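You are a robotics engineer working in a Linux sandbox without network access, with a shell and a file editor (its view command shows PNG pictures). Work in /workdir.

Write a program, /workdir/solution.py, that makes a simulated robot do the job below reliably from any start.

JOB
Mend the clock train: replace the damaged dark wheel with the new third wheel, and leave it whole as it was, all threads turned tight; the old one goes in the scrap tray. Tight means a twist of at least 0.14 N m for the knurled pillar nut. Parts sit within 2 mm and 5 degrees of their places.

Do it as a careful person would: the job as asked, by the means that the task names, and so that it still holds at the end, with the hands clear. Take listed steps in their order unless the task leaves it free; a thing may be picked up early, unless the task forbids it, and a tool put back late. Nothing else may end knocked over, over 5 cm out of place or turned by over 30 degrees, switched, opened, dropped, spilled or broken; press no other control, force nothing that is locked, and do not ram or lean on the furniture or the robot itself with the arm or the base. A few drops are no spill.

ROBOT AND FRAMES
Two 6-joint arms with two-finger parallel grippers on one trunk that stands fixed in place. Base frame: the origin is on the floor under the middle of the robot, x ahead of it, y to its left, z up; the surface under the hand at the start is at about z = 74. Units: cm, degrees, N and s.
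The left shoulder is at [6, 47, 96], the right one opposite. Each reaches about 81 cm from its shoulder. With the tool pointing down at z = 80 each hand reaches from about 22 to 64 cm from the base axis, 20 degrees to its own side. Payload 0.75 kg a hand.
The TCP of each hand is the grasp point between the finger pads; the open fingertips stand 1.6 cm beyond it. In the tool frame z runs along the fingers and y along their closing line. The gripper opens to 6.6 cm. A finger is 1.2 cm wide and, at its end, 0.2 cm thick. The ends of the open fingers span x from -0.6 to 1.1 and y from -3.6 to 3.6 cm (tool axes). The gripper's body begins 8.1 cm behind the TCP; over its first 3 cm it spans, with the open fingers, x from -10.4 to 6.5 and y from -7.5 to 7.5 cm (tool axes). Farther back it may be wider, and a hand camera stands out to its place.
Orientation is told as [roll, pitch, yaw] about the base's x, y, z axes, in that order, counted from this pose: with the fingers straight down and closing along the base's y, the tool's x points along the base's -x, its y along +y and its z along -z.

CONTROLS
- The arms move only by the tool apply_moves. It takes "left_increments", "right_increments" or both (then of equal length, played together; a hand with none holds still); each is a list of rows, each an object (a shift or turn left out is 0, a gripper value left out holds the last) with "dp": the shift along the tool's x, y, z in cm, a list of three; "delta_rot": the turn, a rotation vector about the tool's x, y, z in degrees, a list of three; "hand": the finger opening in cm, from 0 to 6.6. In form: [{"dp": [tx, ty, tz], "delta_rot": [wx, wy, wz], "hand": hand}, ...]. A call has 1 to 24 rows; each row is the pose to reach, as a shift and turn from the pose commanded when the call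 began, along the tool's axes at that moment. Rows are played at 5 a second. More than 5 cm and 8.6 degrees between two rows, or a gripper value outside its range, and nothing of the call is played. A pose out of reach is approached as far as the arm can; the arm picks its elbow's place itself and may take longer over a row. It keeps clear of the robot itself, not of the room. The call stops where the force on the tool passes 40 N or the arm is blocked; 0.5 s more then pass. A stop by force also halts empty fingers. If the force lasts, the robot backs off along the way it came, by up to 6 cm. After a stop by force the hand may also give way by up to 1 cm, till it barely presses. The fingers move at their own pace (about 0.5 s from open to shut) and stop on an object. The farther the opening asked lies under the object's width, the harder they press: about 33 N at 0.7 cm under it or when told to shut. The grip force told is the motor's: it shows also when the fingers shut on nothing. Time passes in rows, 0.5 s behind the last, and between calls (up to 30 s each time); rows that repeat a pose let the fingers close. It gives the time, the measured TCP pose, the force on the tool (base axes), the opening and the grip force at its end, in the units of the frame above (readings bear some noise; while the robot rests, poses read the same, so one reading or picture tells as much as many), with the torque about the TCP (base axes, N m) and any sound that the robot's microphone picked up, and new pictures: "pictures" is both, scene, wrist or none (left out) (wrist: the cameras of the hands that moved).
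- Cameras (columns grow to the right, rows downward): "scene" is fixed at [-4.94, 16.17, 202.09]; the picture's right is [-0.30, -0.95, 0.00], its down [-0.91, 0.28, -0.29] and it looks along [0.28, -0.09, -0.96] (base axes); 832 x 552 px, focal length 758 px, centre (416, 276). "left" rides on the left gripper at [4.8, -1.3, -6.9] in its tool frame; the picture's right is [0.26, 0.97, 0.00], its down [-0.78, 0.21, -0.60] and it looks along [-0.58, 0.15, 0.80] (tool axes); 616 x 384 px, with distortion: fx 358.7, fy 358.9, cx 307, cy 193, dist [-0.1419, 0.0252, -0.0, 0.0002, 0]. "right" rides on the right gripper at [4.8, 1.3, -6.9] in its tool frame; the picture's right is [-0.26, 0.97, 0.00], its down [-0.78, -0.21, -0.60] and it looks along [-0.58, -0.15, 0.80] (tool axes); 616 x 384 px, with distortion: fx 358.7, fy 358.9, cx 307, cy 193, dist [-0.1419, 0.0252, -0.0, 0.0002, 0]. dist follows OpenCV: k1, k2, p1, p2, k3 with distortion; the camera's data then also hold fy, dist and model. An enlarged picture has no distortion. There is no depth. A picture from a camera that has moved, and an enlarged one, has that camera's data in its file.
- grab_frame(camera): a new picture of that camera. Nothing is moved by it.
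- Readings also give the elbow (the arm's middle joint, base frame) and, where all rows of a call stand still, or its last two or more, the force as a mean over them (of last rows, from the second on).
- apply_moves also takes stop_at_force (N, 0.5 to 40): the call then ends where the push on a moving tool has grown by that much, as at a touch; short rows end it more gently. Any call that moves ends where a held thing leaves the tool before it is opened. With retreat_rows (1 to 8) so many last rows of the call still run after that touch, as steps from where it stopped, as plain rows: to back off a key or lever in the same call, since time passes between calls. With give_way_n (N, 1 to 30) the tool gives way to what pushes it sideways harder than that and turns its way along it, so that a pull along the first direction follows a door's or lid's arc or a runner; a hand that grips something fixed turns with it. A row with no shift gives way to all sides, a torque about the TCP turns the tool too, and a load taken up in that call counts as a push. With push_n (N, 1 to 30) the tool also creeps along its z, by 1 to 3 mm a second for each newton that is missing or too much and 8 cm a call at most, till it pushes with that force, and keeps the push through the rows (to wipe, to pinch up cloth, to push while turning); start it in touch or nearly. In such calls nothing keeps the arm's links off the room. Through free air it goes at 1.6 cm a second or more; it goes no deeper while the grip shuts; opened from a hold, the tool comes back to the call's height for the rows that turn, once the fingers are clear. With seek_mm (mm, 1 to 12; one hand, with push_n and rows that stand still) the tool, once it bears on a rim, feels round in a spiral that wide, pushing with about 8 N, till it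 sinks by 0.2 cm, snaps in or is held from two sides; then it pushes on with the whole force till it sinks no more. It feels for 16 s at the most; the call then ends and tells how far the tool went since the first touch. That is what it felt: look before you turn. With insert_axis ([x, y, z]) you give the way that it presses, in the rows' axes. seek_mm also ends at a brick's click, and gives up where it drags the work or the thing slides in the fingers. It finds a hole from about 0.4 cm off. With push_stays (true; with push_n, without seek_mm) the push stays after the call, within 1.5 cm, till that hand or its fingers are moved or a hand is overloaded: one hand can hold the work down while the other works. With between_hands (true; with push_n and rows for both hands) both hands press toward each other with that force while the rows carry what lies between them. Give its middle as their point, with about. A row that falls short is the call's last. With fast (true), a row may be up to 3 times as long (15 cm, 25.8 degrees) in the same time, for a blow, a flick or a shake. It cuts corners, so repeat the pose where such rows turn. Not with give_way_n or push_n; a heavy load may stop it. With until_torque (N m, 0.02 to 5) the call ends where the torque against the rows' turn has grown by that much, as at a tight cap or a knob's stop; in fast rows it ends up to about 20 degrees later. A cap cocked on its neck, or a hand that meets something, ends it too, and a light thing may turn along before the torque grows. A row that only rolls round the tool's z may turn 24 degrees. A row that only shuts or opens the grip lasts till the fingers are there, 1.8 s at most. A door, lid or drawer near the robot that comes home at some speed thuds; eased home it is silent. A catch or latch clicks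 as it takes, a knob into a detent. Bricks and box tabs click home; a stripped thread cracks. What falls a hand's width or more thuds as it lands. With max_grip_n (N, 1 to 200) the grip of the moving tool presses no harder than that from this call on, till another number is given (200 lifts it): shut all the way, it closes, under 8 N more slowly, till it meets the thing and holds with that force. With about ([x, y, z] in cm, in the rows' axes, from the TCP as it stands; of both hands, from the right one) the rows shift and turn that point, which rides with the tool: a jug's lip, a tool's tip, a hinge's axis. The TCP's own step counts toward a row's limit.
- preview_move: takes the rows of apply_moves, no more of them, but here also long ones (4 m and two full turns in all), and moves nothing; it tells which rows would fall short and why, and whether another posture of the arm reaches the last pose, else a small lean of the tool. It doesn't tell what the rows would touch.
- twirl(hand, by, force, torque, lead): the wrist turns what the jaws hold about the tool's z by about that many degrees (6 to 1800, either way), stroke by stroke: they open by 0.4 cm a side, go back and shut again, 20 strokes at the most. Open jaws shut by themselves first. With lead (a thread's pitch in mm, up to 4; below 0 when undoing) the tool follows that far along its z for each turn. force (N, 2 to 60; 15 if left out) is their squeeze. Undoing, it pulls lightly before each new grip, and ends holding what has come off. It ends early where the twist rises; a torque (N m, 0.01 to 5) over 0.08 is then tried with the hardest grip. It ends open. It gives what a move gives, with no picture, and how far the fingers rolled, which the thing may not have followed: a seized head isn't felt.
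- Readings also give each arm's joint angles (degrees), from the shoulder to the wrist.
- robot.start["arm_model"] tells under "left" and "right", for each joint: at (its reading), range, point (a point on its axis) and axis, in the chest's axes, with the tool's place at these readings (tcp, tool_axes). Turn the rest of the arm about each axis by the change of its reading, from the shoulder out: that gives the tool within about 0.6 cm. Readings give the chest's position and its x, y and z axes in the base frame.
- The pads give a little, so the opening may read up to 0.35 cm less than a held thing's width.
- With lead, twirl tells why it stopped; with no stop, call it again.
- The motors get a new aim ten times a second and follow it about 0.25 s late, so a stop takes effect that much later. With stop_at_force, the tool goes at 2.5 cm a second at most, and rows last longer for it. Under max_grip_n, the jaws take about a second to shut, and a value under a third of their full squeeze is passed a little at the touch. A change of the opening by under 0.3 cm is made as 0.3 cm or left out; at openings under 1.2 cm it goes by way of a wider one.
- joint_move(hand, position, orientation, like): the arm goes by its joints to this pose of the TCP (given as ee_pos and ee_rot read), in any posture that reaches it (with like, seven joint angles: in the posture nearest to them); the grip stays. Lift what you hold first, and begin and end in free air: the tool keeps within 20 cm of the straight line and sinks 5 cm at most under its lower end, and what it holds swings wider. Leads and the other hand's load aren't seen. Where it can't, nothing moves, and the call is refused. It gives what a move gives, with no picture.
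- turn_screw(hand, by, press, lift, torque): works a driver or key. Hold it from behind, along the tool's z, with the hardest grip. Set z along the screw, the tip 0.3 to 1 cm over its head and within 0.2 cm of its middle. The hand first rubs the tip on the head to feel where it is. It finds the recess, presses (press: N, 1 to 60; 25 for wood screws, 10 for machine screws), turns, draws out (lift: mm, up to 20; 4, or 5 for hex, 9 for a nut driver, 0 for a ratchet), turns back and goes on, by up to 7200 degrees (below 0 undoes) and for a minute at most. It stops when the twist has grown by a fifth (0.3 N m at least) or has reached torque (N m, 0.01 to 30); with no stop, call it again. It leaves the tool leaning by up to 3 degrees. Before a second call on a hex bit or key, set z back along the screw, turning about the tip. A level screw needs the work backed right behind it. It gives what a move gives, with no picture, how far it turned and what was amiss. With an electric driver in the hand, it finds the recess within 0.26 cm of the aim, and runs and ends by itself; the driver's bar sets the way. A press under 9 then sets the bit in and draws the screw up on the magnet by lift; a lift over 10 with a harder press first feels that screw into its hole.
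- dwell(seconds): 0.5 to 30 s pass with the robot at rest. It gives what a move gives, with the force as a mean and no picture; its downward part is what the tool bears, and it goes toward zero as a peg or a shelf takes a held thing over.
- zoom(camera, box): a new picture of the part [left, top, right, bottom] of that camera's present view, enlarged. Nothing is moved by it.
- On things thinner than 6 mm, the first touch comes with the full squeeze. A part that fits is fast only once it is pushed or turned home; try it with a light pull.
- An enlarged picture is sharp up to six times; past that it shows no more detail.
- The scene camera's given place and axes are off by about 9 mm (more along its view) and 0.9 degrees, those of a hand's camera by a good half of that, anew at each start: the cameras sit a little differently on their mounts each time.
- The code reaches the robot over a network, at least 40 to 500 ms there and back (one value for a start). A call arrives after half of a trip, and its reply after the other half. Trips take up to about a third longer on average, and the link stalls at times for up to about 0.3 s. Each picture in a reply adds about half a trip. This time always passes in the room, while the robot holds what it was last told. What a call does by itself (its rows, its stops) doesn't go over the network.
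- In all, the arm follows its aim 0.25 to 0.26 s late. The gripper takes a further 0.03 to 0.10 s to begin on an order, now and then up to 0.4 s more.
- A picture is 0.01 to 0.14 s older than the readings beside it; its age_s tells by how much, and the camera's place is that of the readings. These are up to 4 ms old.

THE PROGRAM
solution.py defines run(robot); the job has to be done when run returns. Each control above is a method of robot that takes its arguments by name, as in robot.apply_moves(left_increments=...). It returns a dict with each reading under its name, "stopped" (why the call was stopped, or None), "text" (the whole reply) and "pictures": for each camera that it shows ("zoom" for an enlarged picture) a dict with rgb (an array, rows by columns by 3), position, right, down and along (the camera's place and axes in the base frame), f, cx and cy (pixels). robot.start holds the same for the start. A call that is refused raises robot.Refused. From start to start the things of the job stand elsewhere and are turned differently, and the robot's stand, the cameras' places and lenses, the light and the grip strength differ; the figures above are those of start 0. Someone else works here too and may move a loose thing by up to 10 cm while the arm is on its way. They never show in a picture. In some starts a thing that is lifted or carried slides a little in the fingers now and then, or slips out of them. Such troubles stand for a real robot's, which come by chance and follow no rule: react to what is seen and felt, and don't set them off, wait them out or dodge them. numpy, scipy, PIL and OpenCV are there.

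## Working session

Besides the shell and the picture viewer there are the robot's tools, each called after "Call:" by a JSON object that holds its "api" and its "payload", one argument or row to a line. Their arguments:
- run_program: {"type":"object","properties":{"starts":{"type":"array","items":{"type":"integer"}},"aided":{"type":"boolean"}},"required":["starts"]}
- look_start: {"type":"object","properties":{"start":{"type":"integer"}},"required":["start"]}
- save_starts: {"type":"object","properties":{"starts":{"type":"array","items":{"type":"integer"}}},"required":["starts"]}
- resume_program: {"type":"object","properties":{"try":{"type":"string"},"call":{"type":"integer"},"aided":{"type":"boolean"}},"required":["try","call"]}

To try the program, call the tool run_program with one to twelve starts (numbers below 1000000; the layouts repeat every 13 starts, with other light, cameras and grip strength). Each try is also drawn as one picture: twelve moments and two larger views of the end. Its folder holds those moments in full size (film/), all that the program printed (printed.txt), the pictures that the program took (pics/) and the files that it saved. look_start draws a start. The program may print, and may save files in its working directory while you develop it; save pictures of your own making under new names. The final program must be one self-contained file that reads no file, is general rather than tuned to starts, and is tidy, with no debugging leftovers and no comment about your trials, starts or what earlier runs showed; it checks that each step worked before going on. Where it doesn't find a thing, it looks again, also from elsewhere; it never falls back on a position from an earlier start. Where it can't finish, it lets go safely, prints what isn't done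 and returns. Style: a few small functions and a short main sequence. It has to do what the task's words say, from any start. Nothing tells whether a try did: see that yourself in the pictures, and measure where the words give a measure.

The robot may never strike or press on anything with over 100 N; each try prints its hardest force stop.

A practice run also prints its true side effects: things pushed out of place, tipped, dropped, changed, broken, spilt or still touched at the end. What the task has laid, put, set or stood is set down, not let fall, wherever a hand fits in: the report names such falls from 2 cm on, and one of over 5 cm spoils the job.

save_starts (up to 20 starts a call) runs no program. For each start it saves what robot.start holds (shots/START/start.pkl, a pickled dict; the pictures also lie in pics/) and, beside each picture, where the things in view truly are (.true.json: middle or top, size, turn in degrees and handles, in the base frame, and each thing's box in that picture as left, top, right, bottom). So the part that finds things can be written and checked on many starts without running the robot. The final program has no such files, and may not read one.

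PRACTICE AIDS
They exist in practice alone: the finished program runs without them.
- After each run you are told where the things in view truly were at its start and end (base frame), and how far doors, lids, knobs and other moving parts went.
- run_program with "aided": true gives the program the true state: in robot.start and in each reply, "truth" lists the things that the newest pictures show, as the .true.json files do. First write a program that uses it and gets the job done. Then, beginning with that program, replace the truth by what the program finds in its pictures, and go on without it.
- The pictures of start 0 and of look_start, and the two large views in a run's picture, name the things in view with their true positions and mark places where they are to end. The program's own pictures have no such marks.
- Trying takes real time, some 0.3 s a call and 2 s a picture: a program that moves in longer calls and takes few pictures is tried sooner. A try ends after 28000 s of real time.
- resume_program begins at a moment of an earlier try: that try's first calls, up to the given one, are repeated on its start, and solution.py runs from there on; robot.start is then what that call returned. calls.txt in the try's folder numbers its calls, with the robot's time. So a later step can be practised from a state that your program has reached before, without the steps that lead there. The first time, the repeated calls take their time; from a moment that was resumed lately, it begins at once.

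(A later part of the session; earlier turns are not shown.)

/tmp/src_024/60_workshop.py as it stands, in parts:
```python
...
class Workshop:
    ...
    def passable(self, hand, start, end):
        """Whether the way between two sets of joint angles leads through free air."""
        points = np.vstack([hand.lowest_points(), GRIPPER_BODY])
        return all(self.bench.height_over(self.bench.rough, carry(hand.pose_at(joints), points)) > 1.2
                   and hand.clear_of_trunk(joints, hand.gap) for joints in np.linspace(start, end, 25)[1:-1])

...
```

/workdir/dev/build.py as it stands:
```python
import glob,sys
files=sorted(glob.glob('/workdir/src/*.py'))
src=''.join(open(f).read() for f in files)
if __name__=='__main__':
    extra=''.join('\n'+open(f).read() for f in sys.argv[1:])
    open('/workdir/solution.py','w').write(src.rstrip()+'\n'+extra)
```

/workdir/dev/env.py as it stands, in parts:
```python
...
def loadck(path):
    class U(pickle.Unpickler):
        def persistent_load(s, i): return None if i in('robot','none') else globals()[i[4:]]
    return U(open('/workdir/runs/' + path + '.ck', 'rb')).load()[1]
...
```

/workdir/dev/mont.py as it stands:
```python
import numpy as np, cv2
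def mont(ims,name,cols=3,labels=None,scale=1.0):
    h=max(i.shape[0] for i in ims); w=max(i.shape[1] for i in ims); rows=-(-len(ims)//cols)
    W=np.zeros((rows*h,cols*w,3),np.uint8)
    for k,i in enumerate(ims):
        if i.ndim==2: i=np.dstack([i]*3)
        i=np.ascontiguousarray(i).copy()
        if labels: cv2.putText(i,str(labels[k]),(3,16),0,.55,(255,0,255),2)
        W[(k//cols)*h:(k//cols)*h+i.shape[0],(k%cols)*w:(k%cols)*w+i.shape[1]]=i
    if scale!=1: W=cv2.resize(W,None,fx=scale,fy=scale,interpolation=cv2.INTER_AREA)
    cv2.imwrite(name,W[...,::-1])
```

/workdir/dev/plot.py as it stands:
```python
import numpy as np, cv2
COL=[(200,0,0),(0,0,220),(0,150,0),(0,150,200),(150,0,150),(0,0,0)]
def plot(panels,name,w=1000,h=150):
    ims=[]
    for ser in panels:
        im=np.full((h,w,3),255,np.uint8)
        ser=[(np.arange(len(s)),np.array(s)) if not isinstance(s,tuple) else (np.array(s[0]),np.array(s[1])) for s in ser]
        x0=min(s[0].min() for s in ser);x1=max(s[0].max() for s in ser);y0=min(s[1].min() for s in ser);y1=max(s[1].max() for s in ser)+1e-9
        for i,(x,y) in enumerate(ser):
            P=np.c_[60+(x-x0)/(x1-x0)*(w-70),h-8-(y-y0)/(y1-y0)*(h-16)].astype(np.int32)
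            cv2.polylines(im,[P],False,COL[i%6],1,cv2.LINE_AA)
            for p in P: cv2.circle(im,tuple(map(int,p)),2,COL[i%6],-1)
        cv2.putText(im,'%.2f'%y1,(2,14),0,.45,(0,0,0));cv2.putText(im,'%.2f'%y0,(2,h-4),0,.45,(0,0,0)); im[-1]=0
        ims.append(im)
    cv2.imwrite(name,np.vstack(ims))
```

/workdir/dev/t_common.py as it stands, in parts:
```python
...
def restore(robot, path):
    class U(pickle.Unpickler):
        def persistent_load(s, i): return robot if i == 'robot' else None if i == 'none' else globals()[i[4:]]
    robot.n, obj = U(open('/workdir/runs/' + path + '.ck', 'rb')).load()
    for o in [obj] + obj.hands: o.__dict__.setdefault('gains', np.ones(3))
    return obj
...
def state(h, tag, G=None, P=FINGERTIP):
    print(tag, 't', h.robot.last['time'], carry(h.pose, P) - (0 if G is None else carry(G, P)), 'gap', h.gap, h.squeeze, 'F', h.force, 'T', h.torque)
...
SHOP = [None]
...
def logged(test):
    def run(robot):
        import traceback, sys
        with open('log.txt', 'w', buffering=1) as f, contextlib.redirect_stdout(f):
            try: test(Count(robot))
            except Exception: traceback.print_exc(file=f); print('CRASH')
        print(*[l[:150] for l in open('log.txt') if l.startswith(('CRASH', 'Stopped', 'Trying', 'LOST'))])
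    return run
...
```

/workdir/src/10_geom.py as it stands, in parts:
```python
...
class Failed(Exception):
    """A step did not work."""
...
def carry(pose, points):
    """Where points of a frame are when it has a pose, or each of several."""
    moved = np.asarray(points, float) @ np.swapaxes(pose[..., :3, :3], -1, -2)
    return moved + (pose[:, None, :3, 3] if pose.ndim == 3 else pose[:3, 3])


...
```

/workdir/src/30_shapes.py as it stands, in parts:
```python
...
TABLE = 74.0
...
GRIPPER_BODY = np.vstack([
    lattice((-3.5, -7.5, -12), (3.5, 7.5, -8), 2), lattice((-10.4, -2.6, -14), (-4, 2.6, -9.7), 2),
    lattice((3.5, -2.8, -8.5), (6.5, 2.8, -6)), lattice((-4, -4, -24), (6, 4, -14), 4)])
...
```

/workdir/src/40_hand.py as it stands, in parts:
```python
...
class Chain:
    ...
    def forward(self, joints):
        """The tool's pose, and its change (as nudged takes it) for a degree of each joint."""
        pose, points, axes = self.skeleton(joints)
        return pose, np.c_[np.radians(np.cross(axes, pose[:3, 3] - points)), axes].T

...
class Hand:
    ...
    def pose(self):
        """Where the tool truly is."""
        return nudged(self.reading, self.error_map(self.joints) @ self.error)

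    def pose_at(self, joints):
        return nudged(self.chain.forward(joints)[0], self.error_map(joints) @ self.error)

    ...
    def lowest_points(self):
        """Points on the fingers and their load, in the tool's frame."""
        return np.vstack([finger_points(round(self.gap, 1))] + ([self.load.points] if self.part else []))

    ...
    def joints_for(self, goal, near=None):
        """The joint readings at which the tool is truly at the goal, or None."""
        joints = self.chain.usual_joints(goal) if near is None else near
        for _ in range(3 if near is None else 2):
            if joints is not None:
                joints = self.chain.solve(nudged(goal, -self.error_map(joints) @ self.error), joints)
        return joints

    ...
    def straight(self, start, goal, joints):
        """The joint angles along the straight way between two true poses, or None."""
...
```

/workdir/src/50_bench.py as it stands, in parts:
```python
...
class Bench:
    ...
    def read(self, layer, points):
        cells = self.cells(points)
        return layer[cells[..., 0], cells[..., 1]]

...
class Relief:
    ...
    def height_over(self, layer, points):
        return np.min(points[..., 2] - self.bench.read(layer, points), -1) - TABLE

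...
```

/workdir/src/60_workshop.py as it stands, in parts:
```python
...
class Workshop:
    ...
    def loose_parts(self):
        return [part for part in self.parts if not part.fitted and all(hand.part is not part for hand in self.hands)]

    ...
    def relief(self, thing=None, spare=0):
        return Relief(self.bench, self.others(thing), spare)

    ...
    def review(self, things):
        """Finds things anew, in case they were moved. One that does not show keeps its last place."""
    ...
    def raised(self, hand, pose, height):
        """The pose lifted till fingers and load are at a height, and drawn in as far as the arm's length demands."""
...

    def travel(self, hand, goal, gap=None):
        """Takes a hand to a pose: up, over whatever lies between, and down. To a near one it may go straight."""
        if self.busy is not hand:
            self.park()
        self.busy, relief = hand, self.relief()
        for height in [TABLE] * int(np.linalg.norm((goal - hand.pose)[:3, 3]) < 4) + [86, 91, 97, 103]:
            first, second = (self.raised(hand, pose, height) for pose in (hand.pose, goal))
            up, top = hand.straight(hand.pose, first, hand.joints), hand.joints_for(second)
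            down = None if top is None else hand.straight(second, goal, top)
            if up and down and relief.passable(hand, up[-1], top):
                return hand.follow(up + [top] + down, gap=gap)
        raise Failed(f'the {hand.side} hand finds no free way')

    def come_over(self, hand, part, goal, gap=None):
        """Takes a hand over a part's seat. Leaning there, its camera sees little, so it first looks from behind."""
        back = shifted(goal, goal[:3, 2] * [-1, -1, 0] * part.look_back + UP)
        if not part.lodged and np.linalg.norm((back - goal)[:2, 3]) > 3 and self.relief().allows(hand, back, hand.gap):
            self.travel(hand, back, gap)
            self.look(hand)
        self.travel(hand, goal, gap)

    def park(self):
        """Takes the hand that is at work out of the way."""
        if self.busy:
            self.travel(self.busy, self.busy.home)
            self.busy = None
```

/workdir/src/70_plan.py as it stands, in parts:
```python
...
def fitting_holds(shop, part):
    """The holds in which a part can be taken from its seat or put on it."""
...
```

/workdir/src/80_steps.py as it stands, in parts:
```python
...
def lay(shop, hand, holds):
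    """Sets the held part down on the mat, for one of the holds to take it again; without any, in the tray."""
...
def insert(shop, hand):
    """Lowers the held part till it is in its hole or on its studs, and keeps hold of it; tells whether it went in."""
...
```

```bash
cd /workdir && sed -n '/^class Bench/,$p' src/50_bench.py && cat dev/t27.py
```

```text
class Bench:
    """The table as the scene camera shows it, in square cells: the mat, and how high leaflets and blocks may stand."""
    CELL, CORNER, SIZE, BLOCK = .25, np.array([0, -70]), (380, 560), 2.

    def __init__(self, view, movement):
        self.places = np.dstack(np.mgrid[:self.SIZE[0], :self.SIZE[1]]) * self.CELL + self.CORNER
        pixels = view.project(np.dstack([self.places, np.full(self.SIZE, TABLE)]))
        colours, seen = sample(view.rgb, pixels), sample(view.valid, pixels)
        mat, paper, wood = (likeness(colours, name) * seen > .5 for name in ('mat', 'paper', 'wood'))
        offsets, away = self.places - movement[:2, 3], movement[:2, 1] * np.sign(movement[:2, 1] @ movement[:2, 3])
        self.mat = self.closed(mat, 3)
        leaflets = self.slopes(self.closed(paper & (offsets @ away > 6), 5), offsets)
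        blocks = self.blocks(wood, (np.linalg.norm(offsets, axis=2) < 36) & (leaflets == 0))
        self.heights = np.maximum(leaflets, self.BLOCK * blocks)
        self.tops = self.BLOCK * self.closed(blocks, 7, cv2.MORPH_ERODE)

    @staticmethod
    def closed(mask, size, kind=cv2.MORPH_CLOSE):
        return cv2.morphologyEx(mask.astype(np.uint8), kind, np.ones((size, size), np.uint8))

    def blocks(self, wood, near):
        """The broad patches of wood on the mat."""
        inside = np.zeros(self.SIZE, np.uint8)
        paint(inside, np.argwhere(self.closed(self.mat * near, 9, cv2.MORPH_OPEN))[:, ::-1], 0, 1)
        return cv2.morphologyEx(inside * wood, cv2.MORPH_OPEN, cv2.getStructuringElement(cv2.MORPH_ELLIPSE, (17, 17)))

    def slopes(self, paper, offsets):
        """Each large sheet of paper is taken for a leaflet that rises steeply from its edge nearest the movement."""
        heights = np.zeros(self.SIZE)
        for contour in cv2.findContours(paper, cv2.RETR_EXTERNAL, cv2.CHAIN_APPROX_SIMPLE)[0]:
            if cv2.contourArea(contour) * self.CELL ** 2 > 150:
                inside = self.closed(cv2.fillPoly(np.zeros_like(paper), [contour], 1), 41) > 0
                nearest = offsets[inside][np.linalg.norm(offsets[inside], axis=1).argmin()]
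                heights[inside] = np.clip(2.9 * (offsets[inside] - nearest) @ unit(nearest), 1, 28)
        return heights

    def cells(self, points):
        return np.clip((points[..., :2] - self.CORNER) / self.CELL + .5, 0, np.array(self.SIZE) - 1).astype(int)

    def read(self, layer, points):
        cells = self.cells(points)
        return layer[cells[..., 0], cells[..., 1]]

    def widened(self, layer, by):
        return cv2.dilate(layer, np.ones((2 * round(by / self.CELL) + 1,) * 2, np.uint8))


class Relief:
    """The bench with the known shapes on it, as the gripper has to keep clear of it, with so much to spare.

    room is how far the free mat reaches round each cell. The fingers keep over the known heights, and the
    gripper's body over the rough ones, which allow for clutter wherever there is no mat.
    """
    CLUTTER = 3.

    def __init__(self, bench, shapes, spare):
        self.bench, self.spare, tops = bench, spare, np.zeros(bench.SIZE, np.float32)
        solids = [corners for shape in shapes for _, corners in shape.solids]
        for corners in sorted(solids, key=lambda corners: corners[:, 2].max()):
            paint(tops, bench.cells(corners)[:, ::-1], 0, corners[:, 2].max() - TABLE)
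        self.room = cv2.distanceTransform(bench.mat * (tops == 0), cv2.DIST_L2, 5) * bench.CELL
        tops = np.maximum(tops, bench.heights)
        tops[bench.places[..., 0] < TRUNK_FRONT - 2.5] = TRUNK_TOP - TABLE
        self.known = bench.widened(tops, .25 + spare)
        self.rough = bench.widened(np.maximum(tops, self.CLUTTER * (bench.mat == 0)), 1 + spare)

    def height_over(self, layer, points):
        return np.min(points[..., 2] - self.bench.read(layer, points), -1) - TABLE

    def clears(self, poses, gap, margin=-.1):
        """Whether the gripper keeps over what is under it, at a pose or at each of several."""
        fingers = self.height_over(self.known, carry(poses, finger_points(round(gap, 1))))
        return np.minimum(fingers, self.height_over(self.rough, carry(poses, GRIPPER_BODY)) - .9 - self.spare) > margin

    def allows(self, hand, pose, gap, margin=-.1, bend=LEAST_BEND):
        """Whether a hand can take a pose with play in its elbow and wrist, and clear of the things and the robot."""
        joints = hand.joints_for(pose) if self.clears(pose, gap, margin) else None
        loose = joints is not None and joints[2] > bend + 4 * self.spare and joints[4] > 12 and abs(joints[5]) < 165
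        return loose and hand.clear_of_trunk(joints, gap, .6 * self.spare)

    def workable(self, hand, pose, part, rise):
        """Whether a hand can come down on a part from so high."""
        return self.allows(hand, pose, part.opening) and self.allows(hand, shifted(pose, UP * rise), part.opening)

    def passable(self, hand, start, end):
        """Whether the way between two sets of joint angles leads through free air."""
        points = np.vstack([hand.lowest_points(), GRIPPER_BODY])
        return all(self.height_over(self.rough, carry(hand.pose_at(joints), points)) > 1.2
                   and hand.clear_of_trunk(joints, hand.gap) for joints in np.linspace(start, end, 25)[1:-1])

class Enough(BaseException): pass
def ways(w, h, goal):
    relief = w.relief(); res = []
    for height in (86, 91, 97, 103):
        first, second = (w.raised(h, p, height) for p in (h.pose, goal))
        up, top = h.straight(h.pose, first, h.joints), h.joints_for(second)
        down = None if top is None else h.straight(second, goal, top)
        if not (up and down): res.append('noIK %s %s' % (bool(up), bool(down))); continue
        pts = np.vstack([h.lowest_points(), GRIPPER_BODY]); Q = np.linspace(up[-1], top, 25)[1:-1]
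        c = [relief.height_over(relief.rough, carry(h.pose_at(q), pts)) for q in Q]; t = [h.clear_of_trunk(q, h.gap) for q in Q]
        res.append('%.1f@%d%s' % (min(c), np.argmin(c), '' if all(t) else 'T'))
    return res
@wrapm(globals(), 'place_is_free')
def _(f, w, view, part, pose):
    r = f(w, view, part, pose); h = w.busy
    print('FREE', part.name, r, 'share %.2f' % view.share(part.outline(pose), 'mat'), h.joints, ways(w, h, h.home), 'home h %.1f' % w.bench.read(w.relief().rough, h.home[:3, 3]))
    if isinstance(part, Wheel):
        keep('free', view, outline=part.outline(pose)); checkpoint(w.robot, 'over', w); raise Enough
    return r
def test(robot):
    with contextlib.suppress(Enough): main(robot)
run = logged(test)
```

```bash
cd /workdir && cat > /tmp/via.py <<'EOF'
import sys; sys.path.insert(0,'/workdir/dev')
from env import *
for s in (255,256):
    w=loadck('076_start%d/over'%s); h=w.busy; relief=w.relief()
    print(s,h.side,h.part.name,'joints',h.joints,'pose',h.pose[:3,3],'home',h.home[:3,3],h.joints_for(h.home),'limits',h.chain.limits.T)
    pts=np.vstack([h.lowest_points(),GRIPPER_BODY])
    print(' load low at home',carry(h.home,h.lowest_points()).min(0), 'rough under', relief.height_over(relief.rough,carry(h.home,pts)))
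    for height in (86,91,97,103):
        first,second=(w.raised(h,p,height) for p in (h.pose,h.home))
        up,top=h.straight(h.pose,first,h.joints),h.joints_for(second)
        down=None if top is None else h.straight(second,h.home,top)
        if not(up and down): print(' ',height,'noIK'); continue
        for lift in (0,15,30):
            via=(up[-1]+top)/2-np.array([0,lift,0,0,0,0])
            Q=np.vstack([np.linspace(up[-1],via,13),np.linspace(via,top,13)])
            c=[relief.height_over(relief.rough,carry(h.pose_at(q),pts)) for q in Q]
            print(' ',height,lift,via,h.pose_at(via)[:3,3],np.round(c,0))
EOF
python3 /tmp/via.py
```

```text
255 right escape wheel joints [ 50.56  56.9   55.24  13.33 104.88  13.03] pose [27.95 -9.88 81.1 ] home [ 43.99 -47.   108.99] [-0.54  9.42 72.2  -0.52 96.22 -7.09] limits [[-175. -104.    2. -175. -105. -175.]
 [ 175.   70.  178.  175.  126.  175.]]
 load low at home [ 41.32 -50.25 102.7 ] rough under 0.7027137643912198
  86 0 [ 25.01  29.78  62.11   6.9  105.39   4.29] [ 41.91 -26.04  99.39] [12.  9.  9. 10. 11. 11. 12. 10. 10. 10. 13. 12.  8.  8.  5.  5.  6.  6.  5.  2. -0.  0. -1. -1.  0.  1.]
  86 15 [ 25.01  14.78  62.11   6.9  105.39   4.29] [ 39.77 -27.03 110.5 ] [12. 10. 11. 13. 14. 16. 17. 17. 17. 19. 24. 26. 24. 24. 20. 15. 15. 15. 13. 10.  5.  4.  3.  1.  1.  1.]
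  86 30 [ 25.01  -0.22  62.11   6.9  105.39   4.29] [ 35.09 -29.2  120.62] [12. 11. 13. 15. 18. 20. 22. 26. 26. 30. 33. 35. 37. 37. 36. 31. 26. 22. 21. 17. 12.  8.  6.  3.  2.  1.]
  91 0 [ 24.91  26.91  62.66   7.16 107.65   4.87] [ 40.87 -26.54 101.58] [17. 14. 14. 14. 15. 15. 16. 15. 14. 14. 19. 15. 11. 11.  8.  7.  8.  8.  6.  5.  1.  1.  1. -0.  0.  1.]
  91 15 [ 24.91  11.91  62.66   7.16 107.65   4.87] [ 38.25 -27.75 112.32] [17. 14. 16. 17. 18. 19. 21. 23. 24. 26. 27. 28. 28. 28. 23. 18. 17. 16. 15. 12.  7.  5.  4.  1.  1.  1.]
  91 30 [ 24.91  -3.09  62.66   7.16 107.65   4.87] [ 33.19 -30.08 121.94] [17. 15. 18. 19. 21. 23. 26. 29. 31. 33. 35. 37. 38. 38. 37. 34. 29. 23. 22. 20. 14.  8.  7.  3.  2.  1.]
  97 0 [ 24.41  19.41  70.11   6.81 107.83   4.33] [ 38.04 -28.34 103.87] [21. 20. 20. 19. 20. 20. 21. 21. 21. 21. 21. 19. 16. 16. 12.  9.  9. 10.  9.  7.  4.  2.  2. -0.  0.  1.]
  97 15 [ 24.41   4.41  70.11   6.81 107.83   4.33] [ 34.97 -29.72 113.66] [21. 21. 22. 22. 23. 24. 25. 26. 27. 28. 29. 30. 31. 31. 28. 23. 18. 17. 17. 14. 10.  5.  5.  2.  1.  1.]
  97 30 [ 24.41 -10.59  70.11   6.81 107.83   4.33] [ 29.7  -32.1  122.25] [21. 22. 23. 24. 26. 28. 29. 31. 32. 34. 36. 37. 39. 39. 38. 37. 32. 27. 23. 22. 17. 10.  7.  4.  2.  1.]
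  103 noIK
256 right escape wheel joints [ 54.65  36.62  98.68 -76.87  19.04 -85.83] pose [42.59 -2.45 80.81] home [ 43.98 -46.98 109.01] [-2.8   6.24 76.7  -0.63 98.65 -3.15] limits [[-175. -104.    2. -175. -105. -175.]
 [ 175.   70.  178.  175.  126.  175.]]
 load low at home [ 41.47 -50.23 102.57] rough under 15.010000000000005
  86 0 [ 25.93  16.4   86.73 -24.54  61.75 -59.62] [ 52.76 -29.73  98.75] [12. 10.  6.  6.  7. 11. 14. 14.  8.  2. -4. -8. -8. -8. -8. -7. -7. -6. -6. -5. -4. -0.  1.  7. 14. 15.]
  86 15 [ 25.93   1.4   86.73 -24.54  61.75 -59.62] [ 50.58 -30.79 111.49] [12. 11.  9. 10. 12. 18. 21. 22. 17. 12.  8.  4.  5.  5.  4.  3.  2.  2.  1.  1.  3.  4.  4. 11. 15. 15.]
  86 30 [ 25.93 -13.6   86.73 -24.54  61.75 -59.62] [ 45.51 -33.25 123.16] [12. 12. 10. 14. 17. 23. 26. 31. 26. 23. 20. 17. 17. 17. 15. 13. 11. 10.  8. 10.  9.  8. 18. 17. 16. 15.]
  91 0 [ 25.93  14.11  85.1  -19.2   64.64 -65.57] [ 51.67 -28.75 100.88] [17. 15. 14. 11. 11. 14. 17. 18. 15.  9.  4. -1. -5. -5. -6. -6. -5. -5. -4. -4. -3.  1.  1.  9. 14. 15.]
  91 15 [ 25.93  -0.89  85.1  -19.2   64.64 -65.57] [ 49.01 -30.04 113.39] [17. 16. 16. 15. 16. 20. 24. 26. 24. 19. 15. 12.  9.  9.  5.  5.  4.  3.  2.  2.  5.  4. 11. 12. 15. 15.]
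  91 30 [ 25.93 -15.89  85.1  -19.2   64.64 -65.57] [ 43.53 -32.7  124.72] [17. 17. 19. 18. 21. 26. 30. 34. 33. 30. 26. 25. 23. 23. 17. 14. 12. 11. 13. 11. 22. 21. 19. 18. 16. 15.]
  97 0 [ 25.93  12.15  82.07 -15.07  68.84 -70.51] [ 50.74 -28.   103.66] [23. 20. 19. 15. 16. 16. 20. 22. 21. 16. 11.  6.  2.  2. -2. -4. -3. -3. -3. -2.  1.  2.  2.  9. 15. 15.]
  97 15 [ 25.93  -2.85  82.07 -15.07  68.84 -70.51] [ 47.45 -29.6  115.95] [23. 21. 22. 19. 20. 22. 27. 30. 30. 26. 22. 19. 16. 16. 11.  7.  6.  5.  4.  6.  6.  5. 13. 13. 15. 15.]
  97 30 [ 25.93 -17.85  82.07 -15.07  68.84 -70.51] [ 41.41 -32.53 126.87] [23. 23. 24. 23. 25. 28. 33. 37. 39. 37. 34. 44. 46. 46. 43. 41. 39. 37. 35. 26. 24. 22. 20. 18. 17. 15.]
  103 0 [ 25.93  11.21  77.25 -12.48  74.05 -74.01] [ 50.18 -27.51 106.75] [29. 26. 25. 20. 20. 21. 24. 26. 26. 22. 17. 12.  7.  7.  3. -0. -1. -1. -1. -1.  2.  3.  3. 10. 15. 15.]
  103 15 [ 25.93  -3.79  77.25 -12.48  74.05 -74.01] [ 46.18 -29.45 118.86] [29. 27. 27. 24. 25. 26. 30. 33. 34. 33. 28. 25. 21. 21. 16. 11.  8.  7.  9.  8.  8.  7. 14. 14. 16. 15.]
  103 30 [ 25.93 -18.79  77.25 -12.48  74.05 -74.01] [ 39.49 -32.69 129.41] [29. 28. 29. 28. 30. 32. 36. 41. 43. 42. 46. 47. 48. 48. 46. 44. 41. 39. 37. 35. 25. 23. 21. 19. 17. 15.]
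```

```bash
cd /workdir && grep -H "FREE" runs/076_start25[56]/log.txt | cut -c1-260; ls runs/076_start255 | tail -20; grep -n "import" src/10_geom.py; cat src/70_plan.py
```

```text
runs/076_start255/log.txt:FREE first pillar nut True share 1.00 [52.34 60.12 43.64 -4.11 52.07  2.8 ] ['-1.1@14', '0.9@14', '2.7@15', '4.3@16'] home h 28.0
runs/076_start255/log.txt:FREE second pillar nut True share 1.00 [ 53.75  36.08  88.47  -0.48  53.06 -12.49] ['0.9@17', '1.9@18', '3.1@18', '4.4@18'] home h 28.0
runs/076_start255/log.txt:FREE train bridge True share 1.00 [ 52.06  44.34  73.57   2.02  54.71 -30.5 ] ['-1.1@15', '0.4@15', '2.4@15', '4.5@15'] home h 28.0
runs/076_start255/log.txt:FREE escape wheel True share 0.95 [ 50.56  56.9   55.24  13.33 104.88  13.03] ['-0.7@20', '-0.4@21', '-0.1@21', 'noIK False True'] home h 28.0
runs/076_start256/log.txt:FREE first pillar nut True share 1.00 [51.34 52.53 62.68 -5.99 37.59  9.8 ] ['-0.9@15', '0.6@16', '2.4@16', '4.4@16'] home h 3.0
runs/076_start256/log.txt:FREE second pillar nut True share 1.00 [ 50.95  21.72 114.85  -0.5   44.93  -9.14] ['5.9@13', '8.1@13', '11.2@14', '13.6@15'] home h 3.0
runs/076_start256/log.txt:FREE train bridge True share 1.00 [57.18 30.92 99.82 -2.02 45.33 13.13] ['-1.1@16', '0.4@16', '2.1@16', '3.9@16'] home h 3.0
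runs/076_start256/log.txt:FREE escape wheel True share 1.00 [ 54.65  36.62  98.68 -76.87  19.04 -85.83] ['-8.5@11', '-6.2@12', '-3.6@13', '-1.0@14'] home h 3.0
k017_look.pkl
k018_look.pkl
k019_look.pkl
k020_look.pkl
k021_spot.pkl
k022_train.pkl
k023_look.pkl
k024_look.pkl
k025_look.pkl
k026_look.pkl
k027_free.pkl
log.txt
over.ck
pics
plays.pkl
printed.txt
solution.py
take_out0.ck
take_out1.ck
take_out2.ck
9:import contextlib
10:import copy
11:import functools
13:import cv2
14:import numpy as np
15:from scipy.spatial.transform import Rotation


# ---------------------------------------------------------------- planning
# A hold is (its effort, hand, lean, height): one way to have a part in the fingers, whatever the spin.

HOVER, SPARES, NO_MARGIN, STEADY_BEND = 4., (1.25, .5, 0), -.25, 40


def effort(hand, poses):
    """How awkward a tool pose, or each of several, is for an arm; infinite out of its reach."""
    slack = hand.chain.slack(poses)
    twist = wrap(bearing(poses[..., :3, 1].T) - 90 - bearing((poses[..., :3, 3] - hand.chain.shoulder).T))
    lean, roll = np.degrees([np.arccos(-poses[..., 2, 2].clip(-1, 1)), np.arcsin(np.abs(poses[..., 2, 1]).clip(0, 1))])
    stretch = np.maximum(0, 4 - slack)
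    return np.where(slack > .5, lean / 40 + (twist / 110) ** 2 + roll / 15 + stretch ** 2 / 3, np.inf)


def sweep(relief, hand, nut, lean):
    """The first and the last spin of the widest stroke that a hand can give a nut with its arm steady."""
    outward = bearing(carry(inverse(nut.seat), hand.chain.shoulder)) + 180
    runs = [[outward]]
    for spin in outward + np.arange(-160, 161, 5):
        if relief.allows(hand, nut.seat @ nut.grasp(spin, lean), nut.opening, bend=STEADY_BEND):
            runs[-1].append(spin)
        else:
            runs.append([spin + 5])
    widest = max(runs, key=len)
    return widest[min(1, len(widest) - 1)], widest[-1]


def seat_poses(relief, hand, part, hold):
    """The tool poses that put a held part on its seat, each with its effort, the easiest first."""
    poses = np.array([part.seat @ spun(spin) @ inverse(hold) for spin in part.seat_spins])
    efforts = effort(hand, poses) + part.blindness(poses)
    for index in np.argsort(efforts):
        if efforts[index] < np.inf and relief.workable(hand, poses[index], part, part.lift):
            yield efforts[index], poses[index]


def fitting_holds(shop, part):
    """The holds in which a part can be taken from its seat or put on it."""
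    holds, relief = [], shop.relief(part)
    for hand in shop.hands:
        for rank, lean in enumerate(part.leans):
            if isinstance(part, Nut):
                first, last = sweep(relief, hand, part, lean)
                midway = effort(hand, part.seat @ part.grasp((first + last) / 2, lean))
                efforts = [600 / (last - first) + lean / 25 + midway] if last - first > 35 else []
            else:
                efforts = [next(seat_poses(relief, hand, part, inverse(part.grasp(spin, lean))), [np.inf])[0] + rank / 2
                           for spin in part.spins[:2]]
            holds += [(min(efforts), hand, lean, None)] if min(efforts, default=np.inf) < np.inf else []
    if not holds:
        raise Failed(f'the seat of the {part.name} is out of reach')
    return sorted(holds, key=lambda hold: hold[0])


def all_holds(shop, part):
    ways = [(lean, None) for lean in part.leans] + list(part.other_holds)
    return [(0, hand, *way) for hand in shop.hands for way in ways]


def grasps(relief, part, pose, holds, spins):
    """Each hold and grasp with which a part can be taken from a pose, the easiest first."""
    options = [(hold, part.grasp(spin, *hold[2:])) for hold in holds for spin in spins]
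    efforts = [hold[0] + effort(hold[1], pose @ grasp) for hold, grasp in options]
    rise = part.lift if part.fitted and pose is part.pose else HOVER
    for index in np.argsort(efforts):
        hold, grasp = options[index]
        if efforts[index] < np.inf and relief.workable(hold[1], pose @ grasp, part, rise):
            yield hold, grasp


def lying_poses(shop, relief, part, in_tray):
    """All poses in which a part could be laid in the tray, or on free mat; and the drawbacks of each.

    No part is to go back to where it lay, no wheel is to roll against the trunk, and the nuts are to leave the
    mat beside the movement to the bridge.
    """
    bench, poses, drawbacks = shop.bench, [], []
    free = np.insert(bench.places[::6, ::6][relief.room[::6, ::6] > 1], 2, TABLE, axis=1)
    places = carry(shop.tray.pose, [UP * shop.tray.floor]) if in_tray else free
    detour = np.linalg.norm(places - part.seat[:3, 3], axis=1) / 20
    detour += ramp(np.linalg.norm((places - part.middle(part.pose))[:, :2], axis=1), 4, 2)
    if isinstance(part, Wheel):
        detour += 2 * ramp(places[:, 0], TRUNK_FRONT + 11, TRUNK_FRONT + 5)
    if isinstance(part, Nut):
        detour += 1.5 * ramp(np.abs(carry(inverse(shop.movement.pose), places)[:, 0]), 16, 11)
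    for azimuth in bearing(shop.movement.pose[:3, 0]) + np.arange(0, 360, 15):
        room = bench.read(relief.room, places[:, None] + carry(spun(azimuth), part.footprint)).min(1) + in_tray
        poses += [spun(azimuth, place) @ part.rests[0] for place in places[room > .6]]
        drawbacks += list((1 / room.clip(.6, 4) + detour)[room > .6])
    return np.reshape(poses, (-1, 4, 4)), np.array(drawbacks)


def resting_pose(shop, hand, part, grasp, holds, spare):
    """Where a hand best lays a part: on the mat, for one of the holds to take it again; without any, in the tray."""
    relief = shop.relief(part, spare)
    lying, drawbacks = lying_poses(shop, relief, part, not holds)
    takers = [(extra, other, lying @ part.grasp(half, *way)) for extra, other, *way in holds for half in (0, 180)]
    later = np.array([extra + effort(other, poses) for extra, other, poses in takers] or [0 * drawbacks])
    poses = np.concatenate([lying @ part.tipping(grasp) @ spun(half - yaw_of(grasp)) for half in (0, 180)])
    poses[:, 2, 3] += np.clip(TABLE - carry(poses @ grasp, finger_points(part.opening)[:60])[..., 2].min(1), 0, 1.7)
    efforts = effort(hand, poses @ grasp) + np.tile(drawbacks + later.min(0), 2)
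    order = np.argsort(efforts)[:np.isfinite(efforts).sum()]
    for batch in np.array_split(order, len(order) // 200 + 1):
        batch = batch[relief.clears(poses[batch] @ grasp, part.opening)]
        places = batch % max(len(lying), 1)
        clear = [relief.clears(taken[places], part.opening) & (cost[places] < later.min(0)[places] + 1.5)
                 for (_, _, taken), cost in zip(takers, later)]
        for index in batch[np.any(clear, 0)][:20] if holds else batch:
            rest = lying[index % len(lying)]
            rolled = [swung(rest, rest[:3, 3], UP * roll) for roll in {0, part.roll * spare, -part.roll * spare}]
            if relief.workable(hand, poses[index] @ grasp, part, HOVER) and (
                    not holds or all(any(grasps(relief, part, pose, holds, (0, 180))) for pose in rolled)):
                return poses[index]
    return None


def first_move(shop, part, holds, next_holds):
    """A hand and grasp, of the holds, to take a part with, and a pose to lay it in for the next holds; or None."""
    for spare in SPARES + (NO_MARGIN,) * (not part.fitted):
        relief, useless = shop.relief(part, 0 if part.fitted else min(spare, .5)), []
        for hold, grasp in grasps(relief, part, part.pose, holds, part.spins):
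            pose = None if hold in useless else resting_pose(shop, hold[1], part, grasp, next_holds, max(spare, 0))
            if pose is not None:
                return hold[1], grasp, pose
            useless.append(hold)
    return None


def drag_move(shop, part):
    """A hand, its pose with the fingertips at a part, and the way to draw that into the open; or None."""
    relief, roomy, outline = shop.relief(part, NO_MARGIN), shop.relief(part, .5), part.outline(part.pose)
    touches = sorted(((hand, pose) for hand in shop.hands for pose in part.touches()), key=lambda touch: effort(*touch))
    touches = [touch for touch in touches if relief.allows(*touch, part.drag_gap, -.5)]
    ways = [length * heading(azimuth) for length in (3, 5, 8, 12) for azimuth in range(0, 360, 20)]
    ways.sort(key=lambda way: np.linalg.norm(way) / 4 - shop.bench.read(relief.room, outline + way).clip(0, 2).min())
    for way in ways if touches else ():
        under = shop.bench.read(relief.known, np.linspace(outline, outline + way, 8))
        if under[-1].max() == 0 and np.diff(np.sum(under > part.drag_lift, 1)).max() <= 0 and any(
                grasps(roomy, part, shifted(part.pose, way), all_holds(shop, part), part.spins)):
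            for hand, pose in touches:
                shifts = way, UP * HOVER, way + UP * HOVER
                free = all(relief.allows(hand, shifted(pose, shift), part.drag_gap) for shift in shifts)
                if free and hand.straight(pose, shifted(pose, way), hand.joints_for(pose)):
                    return hand, pose, way
    return None


def tipping_arc(bridge, grasp):
    """The tool poses that set the hanging bridge on its far end and lay it over, till it lies in a grasp."""
    tip, tilts = carry(grasp, FINGERTIP), np.arange(0, 91, 10)
    sense, length = np.sign(tip[0]), abs(tip[0]) + 9.4
    return [bridge.pose @ shifted(swung(grasp, tip, (0, sense * 35 * ramp(tilt, 80, 20), 0)),
                                  length * np.array([sense * min(out - .75, 0), 0, up]))
            for tilt, (up, out, _) in zip(tilts, map(heading, tilts))]


def turning_move(shop, bridge, holds):
    """A hand, and grasps of the holds to take the bridge and to leave it, from opposite sides of the tool; or None."""
    relief, earlier = shop.relief(bridge), []
    for (_, hand, *_), grasp in grasps(relief, bridge, bridge.pose, holds, bridge.spins):
        others = [each for taker, each in earlier if taker is hand and inverse(each)[0, 3] * inverse(grasp)[0, 3] < 0]
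        for first, last in [(grasp, other) for other in others] + [(other, grasp) for other in others]:
            if all(relief.allows(hand, pose, bridge.opening) for pose in tipping_arc(bridge, last)):
                return hand, first, last
        earlier.append((hand, grasp))
    return None


def last_move(shop, hand, holds):
    """The pose in which a hand is to lay its part, and the grasp; at a pinch it is laid askew, or for any hold."""
    part, grasp = hand.part, inverse(hand.hold)
    options = [(grasp, holds, spare) for spare in SPARES]
    options += [(grasp @ swung(np.eye(4), FINGERTIP, (0, tilt, 0)), holds, 0) for tilt in (5, -5, 10, -10)]
    for grasp, takers, spare in options + [(grasp, all_holds(shop, part), 0)]:
        pose = resting_pose(shop, hand, part, grasp, takers, spare)
        if pose is not None:
            return pose, grasp
    raise Failed(f'there is no place to lay the {part.name}')
```

```bash
cd /workdir && python3 - <<'EOF'
p='src/60_workshop.py'; s=open(p).read()
old=s[s.index('    def travel(self, hand, goal, gap=None):'):s.index('    def come_over(')]
new='''    def travel(self, hand, goal, gap=None):
        """Takes a hand to a pose: up, over whatever lies between, and down. To a near one it may go straight.

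        Where no height will do, the shoulder lifts the arm in an arch.
        """
        if self.busy is not hand:
            self.park()
        self.busy, relief = hand, self.relief()
        heights = [TABLE] * int(np.linalg.norm((goal - hand.pose)[:3, 3]) < 4) + [86, 91, 97, 103]
        for arch, height in itertools.product((0, 20, 35), heights):
            first, second = (self.raised(hand, pose, height) for pose in (hand.pose, goal))
            up, top = hand.straight(hand.pose, first, hand.joints), hand.joints_for(second)
            down = None if top is None else hand.straight(second, goal, top)
            if up and down:
                across = [(up[-1] + top) / 2 - (0, arch, 0, 0, 0, 0), top] if arch else [top]
                if all(relief.passable(hand, *leg) for leg in zip(up[-1:] + across, across)):
                    return hand.follow(up + across + down, gap=gap)
        raise Failed(f'the {hand.side} hand finds no free way')

'''
s=s.replace(old,new)
s=s.replace("            self.travel(self.busy, self.busy.home)\n","            self.travel(self.busy, self.raised(self.busy, self.busy.home, 106))\n")
s=s.replace('''"""Takes the hand that is at work out of the way."""''','''"""Takes the hand that is at work out of the way, with what it holds over the top of any leaflet."""''')
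open(p,'w').write(s)
p='src/10_geom.py'; s=open(p).read(); s=s.replace('import functools\n','import functools\nimport itertools\n'); open(p,'w').write(s)
EOF
diff -r src keep/src_075
cat > /tmp/via2.py <<'EOF'
import sys; sys.path.insert(0,'/workdir/dev')
from env import *
for s in (255,256):
    w=loadck('076_start%d/over'%s); h=w.busy; goal=h.pose
    def follow(path,**k):
        print('   follow',len(path),[tuple(np.round(h.pose_at(q)[:3,3]).astype(int).tolist()) for q in path]); h.joints=path[-1]; h.reading=h.chain.forward(path[-1])[0]; return True
    h.follow=follow
    t=time.time(); w.park(); print(s,'parked',h.pose[:3,3],'%.1f s'%(time.time()-t))
    t=time.time(); w.travel(h,goal); print(s,'back',h.pose[:3,3],'%.1f s'%(time.time()-t))
    h.part=None; print(' empty home unchanged', np.abs(w.raised(h,h.home,106)-h.home).max())
    for g in (0,3,6.6):
        h.gap=g; print(np.abs(w.raised(h,h.home,106)-h.home).max(), end=' ')
    print()
EOF
python3 /tmp/via2.py
cat > dev/t28.py <<'EOF'

def test(robot):
    import glob
    s = 255 if robot.start['right_ee_pos'][0] < 35 else 256
    w = SHOP[0] = restore(robot, '076_start%d/over' % s); h = w.busy; part = h.part
    print('start', s, h.pose[:3, 3])
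    w.review([w.tray] + w.loose_parts()); state(h, 'parked')
    lay(w, h, fitting_holds(w, part)); state(h, 'laid')
    w.park()
run = logged(test)
EOF
python3 dev/build.py dev/t_common.py dev/t28.py; tail -3 runs/076_start255/calls.txt 2>/dev/null | cut -c1-200
```

```text
diff -r src/10_geom.py keep/src_075/10_geom.py
12d11
< import itertools
diff -r src/60_workshop.py keep/src_075/60_workshop.py
206,209c206
<         """Takes a hand to a pose: up, over whatever lies between, and down. To a near one it may go straight.
< 
<         Where no height will do, the shoulder lifts the arm in an arch.
<         """
---
>         """Takes a hand to a pose: up, over whatever lies between, and down. To a near one it may go straight."""
213,214c210
<         heights = [TABLE] * int(np.linalg.norm((goal - hand.pose)[:3, 3]) < 4) + [86, 91, 97, 103]
<         for arch, height in itertools.product((0, 20, 35), heights):
---
>         for height in [TABLE] * int(np.linalg.norm((goal - hand.pose)[:3, 3]) < 4) + [86, 91, 97, 103]:
218,221c214,215
<             if up and down:
<                 across = [(up[-1] + top) / 2 - (0, arch, 0, 0, 0, 0), top] if arch else [top]
<                 if all(relief.passable(hand, *leg) for leg in zip(up[-1:] + across, across)):
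<                     return hand.follow(up + across + down, gap=gap)
---
>             if up and down and relief.passable(hand, up[-1], top):
>                 return hand.follow(up + [top] + down, gap=gap)
233c227
<         """Takes the hand that is at work out of the way, with what it holds over the top of any leaflet."""
---
>         """Takes the hand that is at work out of the way."""
235c229
<             self.travel(self.busy, self.raised(self.busy, self.busy.home, 106))
---
>             self.travel(self.busy, self.busy.home)
   follow 5 [(28, -10, 84), (28, -10, 87), (28, -10, 89), (44, -47, 112), (44, -47, 112)]
255 parked [ 43.99 -47.   112.29] 0.0 s
   follow 5 [(44, -47, 112), (28, -10, 89), (28, -10, 87), (28, -10, 84), (28, -10, 81)]
255 back [27.95 -9.88 81.1 ] 0.0 s
 empty home unchanged 0.0
0.0 0.0 0.0 
   follow 6 [(43, -2, 84), (43, -2, 86), (43, -2, 89), (49, -32, 117), (44, -47, 112), (44, -47, 112)]
256 parked [ 43.98 -46.98 112.44] 0.1 s
   follow 6 [(44, -47, 112), (49, -32, 117), (43, -2, 89), (43, -2, 86), (43, -2, 84), (43, -2, 81)]
256 back [42.59 -2.45 80.81] 0.1 s
 empty home unchanged 0.0
0.0 0.0 0.0 
161 344.9 s grab_frame
162 347.0 s apply_moves
163 347.1 s grab_frame
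```

```bash
cd /workdir && cat > dev/t28.py <<'EOF'

def test(robot):
    eye = np.array(robot.start['pictures']['right']['position'])
    def off(s):
        h = restore(robot, '076_start%d/over' % s).busy
        return np.linalg.norm((h.reading @ h.mount)[:3, 3] - eye)
    s = min((255, 256), key=off)
    w = SHOP[0] = restore(robot, '076_start%d/over' % s); h = w.busy; part = h.part
    print('start', s, h.pose[:3, 3])
    w.review([w.tray] + w.loose_parts()); state(h, 'parked')
    lay(w, h, fitting_holds(w, part)); state(h, 'laid')
    w.park()
run = logged(test)
EOF
python3 dev/build.py dev/t_common.py dev/t28.py
```

```text
(no output)
```

Call:
{"api": "resume_program", "payload": {
  "try": "076_start256",
  "call": 157,
  "aided": true
}}

```text
start 256: the program ran to its end; ended at 409 s after 22 calls; force stops 0; side effects: none; picture: runs/077_start256/film.png
truly, at the start (base frame, cm): spring barrel middle [50.7, -10.8, 78.9], turned -135.0 degrees; centre wheel middle [48.1, -13.5, 78.9], turned -135.0 degrees; third wheel middle [38.3, -9.0, 75.7], turned -97.0 degrees; escape wheel middle [43.8, -17.7, 78.9], turned -135.0 degrees; train bridge middle [47.7, -13.8, 81.8], turned -135.0 degrees; knurled pillar nut middle [53.9, -7.6, 82.7], turned -135.0 degrees; knurled pillar nut middle [41.6, -19.9, 82.7], turned -135.0 degrees; damaged dark wheel middle [45.8, -15.7, 78.9], turned -135.0 degrees; scrap top [36.3, -27.9, 74.4], turned 133.0 degrees; scrap tray middle [36.3, -27.9, 75.2], turned 133.0 degrees; wheel block middle [59.4, 1.4, 75.0], turned -135.0 degrees; sweep hand middle [66.5, 23.3, 76.1], turned -135.0 degrees
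truly, at the end (base frame, cm): spring barrel middle [50.7, -10.8, 78.9], turned -135.0 degrees; centre wheel middle [48.1, -13.5, 78.9], turned -135.0 degrees; third wheel middle [38.3, -9.0, 75.7], turned -97.0 degrees; escape wheel middle [45.5, -2.7, 75.2], turned 33.0 degrees; train bridge middle [30.1, -8.9, 74.2], turned -135.0 degrees; knurled pillar nut middle [46.7, 3.3, 74.7], turned -136.0 degrees; knurled pillar nut middle [28.7, -17.7, 74.7], turned -48.0 degrees; damaged dark wheel middle [45.8, -15.7, 78.9], turned -135.0 degrees; scrap top [36.3, -27.9, 74.4], turned 133.0 degrees; scrap tray middle [36.3, -27.9, 75.2], turned 133.0 degrees; sweep hand middle [66.5, 23.3, 76.1], turned -135.0 degrees
```

View /workdir/runs/077_start256/film.png

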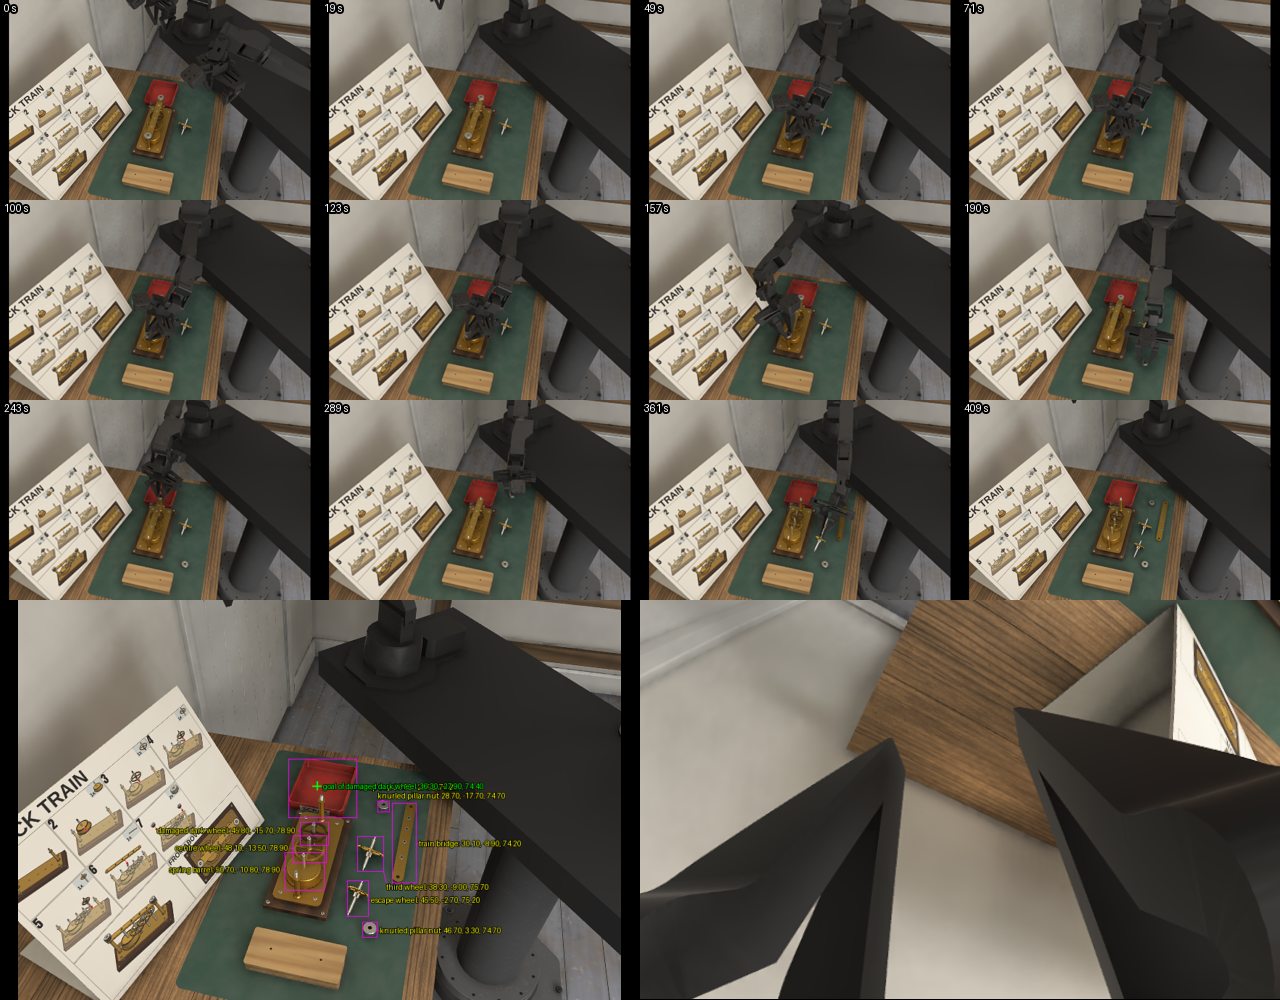

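```bash
cd /workdir && cut -c1-220 runs/077_start256/log.txt
```

```text
start 256 [42.59 -2.45 80.81]
  spot k1 scrap tray True [ 35.74 -26.38  73.51] az 133 tilt 1 sup 0.95 n 158 cpu 0.1
  spot k2 first pillar nut True [46.73  5.38 74.93] az 1 tilt 0 sup 0.94 n 45 cpu 0.1
  spot k3 second pillar nut True [ 28.68 -15.52  74.82] az 1 tilt 0 sup 0.98 n 44 cpu 0.1
  spot k4 train bridge True [30.14 -6.74 74.47] az -136 tilt 0 sup 0.78 n 227 cpu 0.5
  spot k5 new wheel True [38.03 -7.05 75.83] az -147 tilt 59 sup 0.72 n 89 cpu 0.7
parked t 372.7 [ 43.63 -46.92 110.93] gap 0.5 32.9 F [-1.4 -0.1 -1.2] T [-0.04 -0.02  0.05]
  rest r spare 1.25 None  cpu 0.1
  rest r spare 0.5 [45.   -1.   75.24] tool tilt 44 slack 15.5 cpu 0.1
  sight k6 r t 385.7 True [ 0.   -0.    0.03  0.04 -0.01 -0.  ] sup 0.78 n 80 sd [0.11 0.11 0.1 ]
  sight k7 r t 397.8 True [-0.01  0.01  0.01  0.03  0.01  0.02] sup 1.00 n 64 sd [0.11 0.11 0.1 ]
  spot k8 escape wheel True [45.23 -0.89 75.  ] az -147 tilt 72 sup 0.82 n 117 cpu 0.7
laid t 397.8 [43.52 -1.59 79.81] gap 3.0 0.0 F [ 2.5  3.6 -3.9] T [0.02 0.   0.01]
```

Call:
{"api": "resume_program", "payload": {
  "try": "076_start255",
  "call": 163,
  "aided": true
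}}

```text
start 255: the program ran to its end; ended at 402 s after 37 calls; force stops 0; side effects: none; picture: runs/078_start255/film.png
truly, at the start (base frame, cm): spring barrel middle [50.7, -10.8, 78.9], turned -135.0 degrees; centre wheel middle [48.1, -13.5, 78.9], turned -135.0 degrees; third wheel middle [32.9, -16.9, 75.7], turned -64.0 degrees; escape wheel middle [43.8, -17.7, 78.9], turned -135.0 degrees; train bridge middle [47.7, -13.8, 81.8], turned -135.0 degrees; knurled pillar nut middle [53.9, -7.6, 82.7], turned -135.0 degrees; knurled pillar nut middle [41.6, -19.9, 82.7], turned -135.0 degrees; damaged dark wheel middle [45.8, -15.7, 78.9], turned -135.0 degrees; scrap top [31.1, -26.2, 74.4], turned -135.0 degrees; leaflet middle [59.1, -30.3, 87.3], turned -133.0 degrees; scrap tray middle [31.1, -26.2, 75.2], turned -135.0 degrees; wheel block middle [59.4, 1.4, 75.0], turned -135.0 degrees
truly, at the end (base frame, cm): spring barrel middle [50.7, -10.8, 78.9], turned -135.0 degrees; centre wheel middle [48.1, -13.5, 78.9], turned -135.0 degrees; third wheel middle [32.9, -16.9, 75.7], turned -64.0 degrees; escape wheel middle [28.2, -12.0, 75.2], turned -150.0 degrees; train bridge middle [38.9, -4.6, 74.2], turned -105.0 degrees; knurled pillar nut middle [48.1, 4.7, 74.7], turned -134.0 degrees; knurled pillar nut middle [34.5, -9.2, 74.7], turned -86.0 degrees; damaged dark wheel middle [45.8, -15.7, 78.9], turned -135.0 degrees; scrap top [31.1, -26.2, 74.4], turned -135.0 degrees; leaflet middle [59.1, -30.3, 87.3], turned -133.0 degrees; scrap tray middle [31.1, -26.2, 75.2], turned -135.0 degrees; sweep hand middle [66.5, 23.3, 76.1], turned -135.0 degrees; long clock hand middle [70.6, 27.0, 76.0], turned -135.0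 degrees
```

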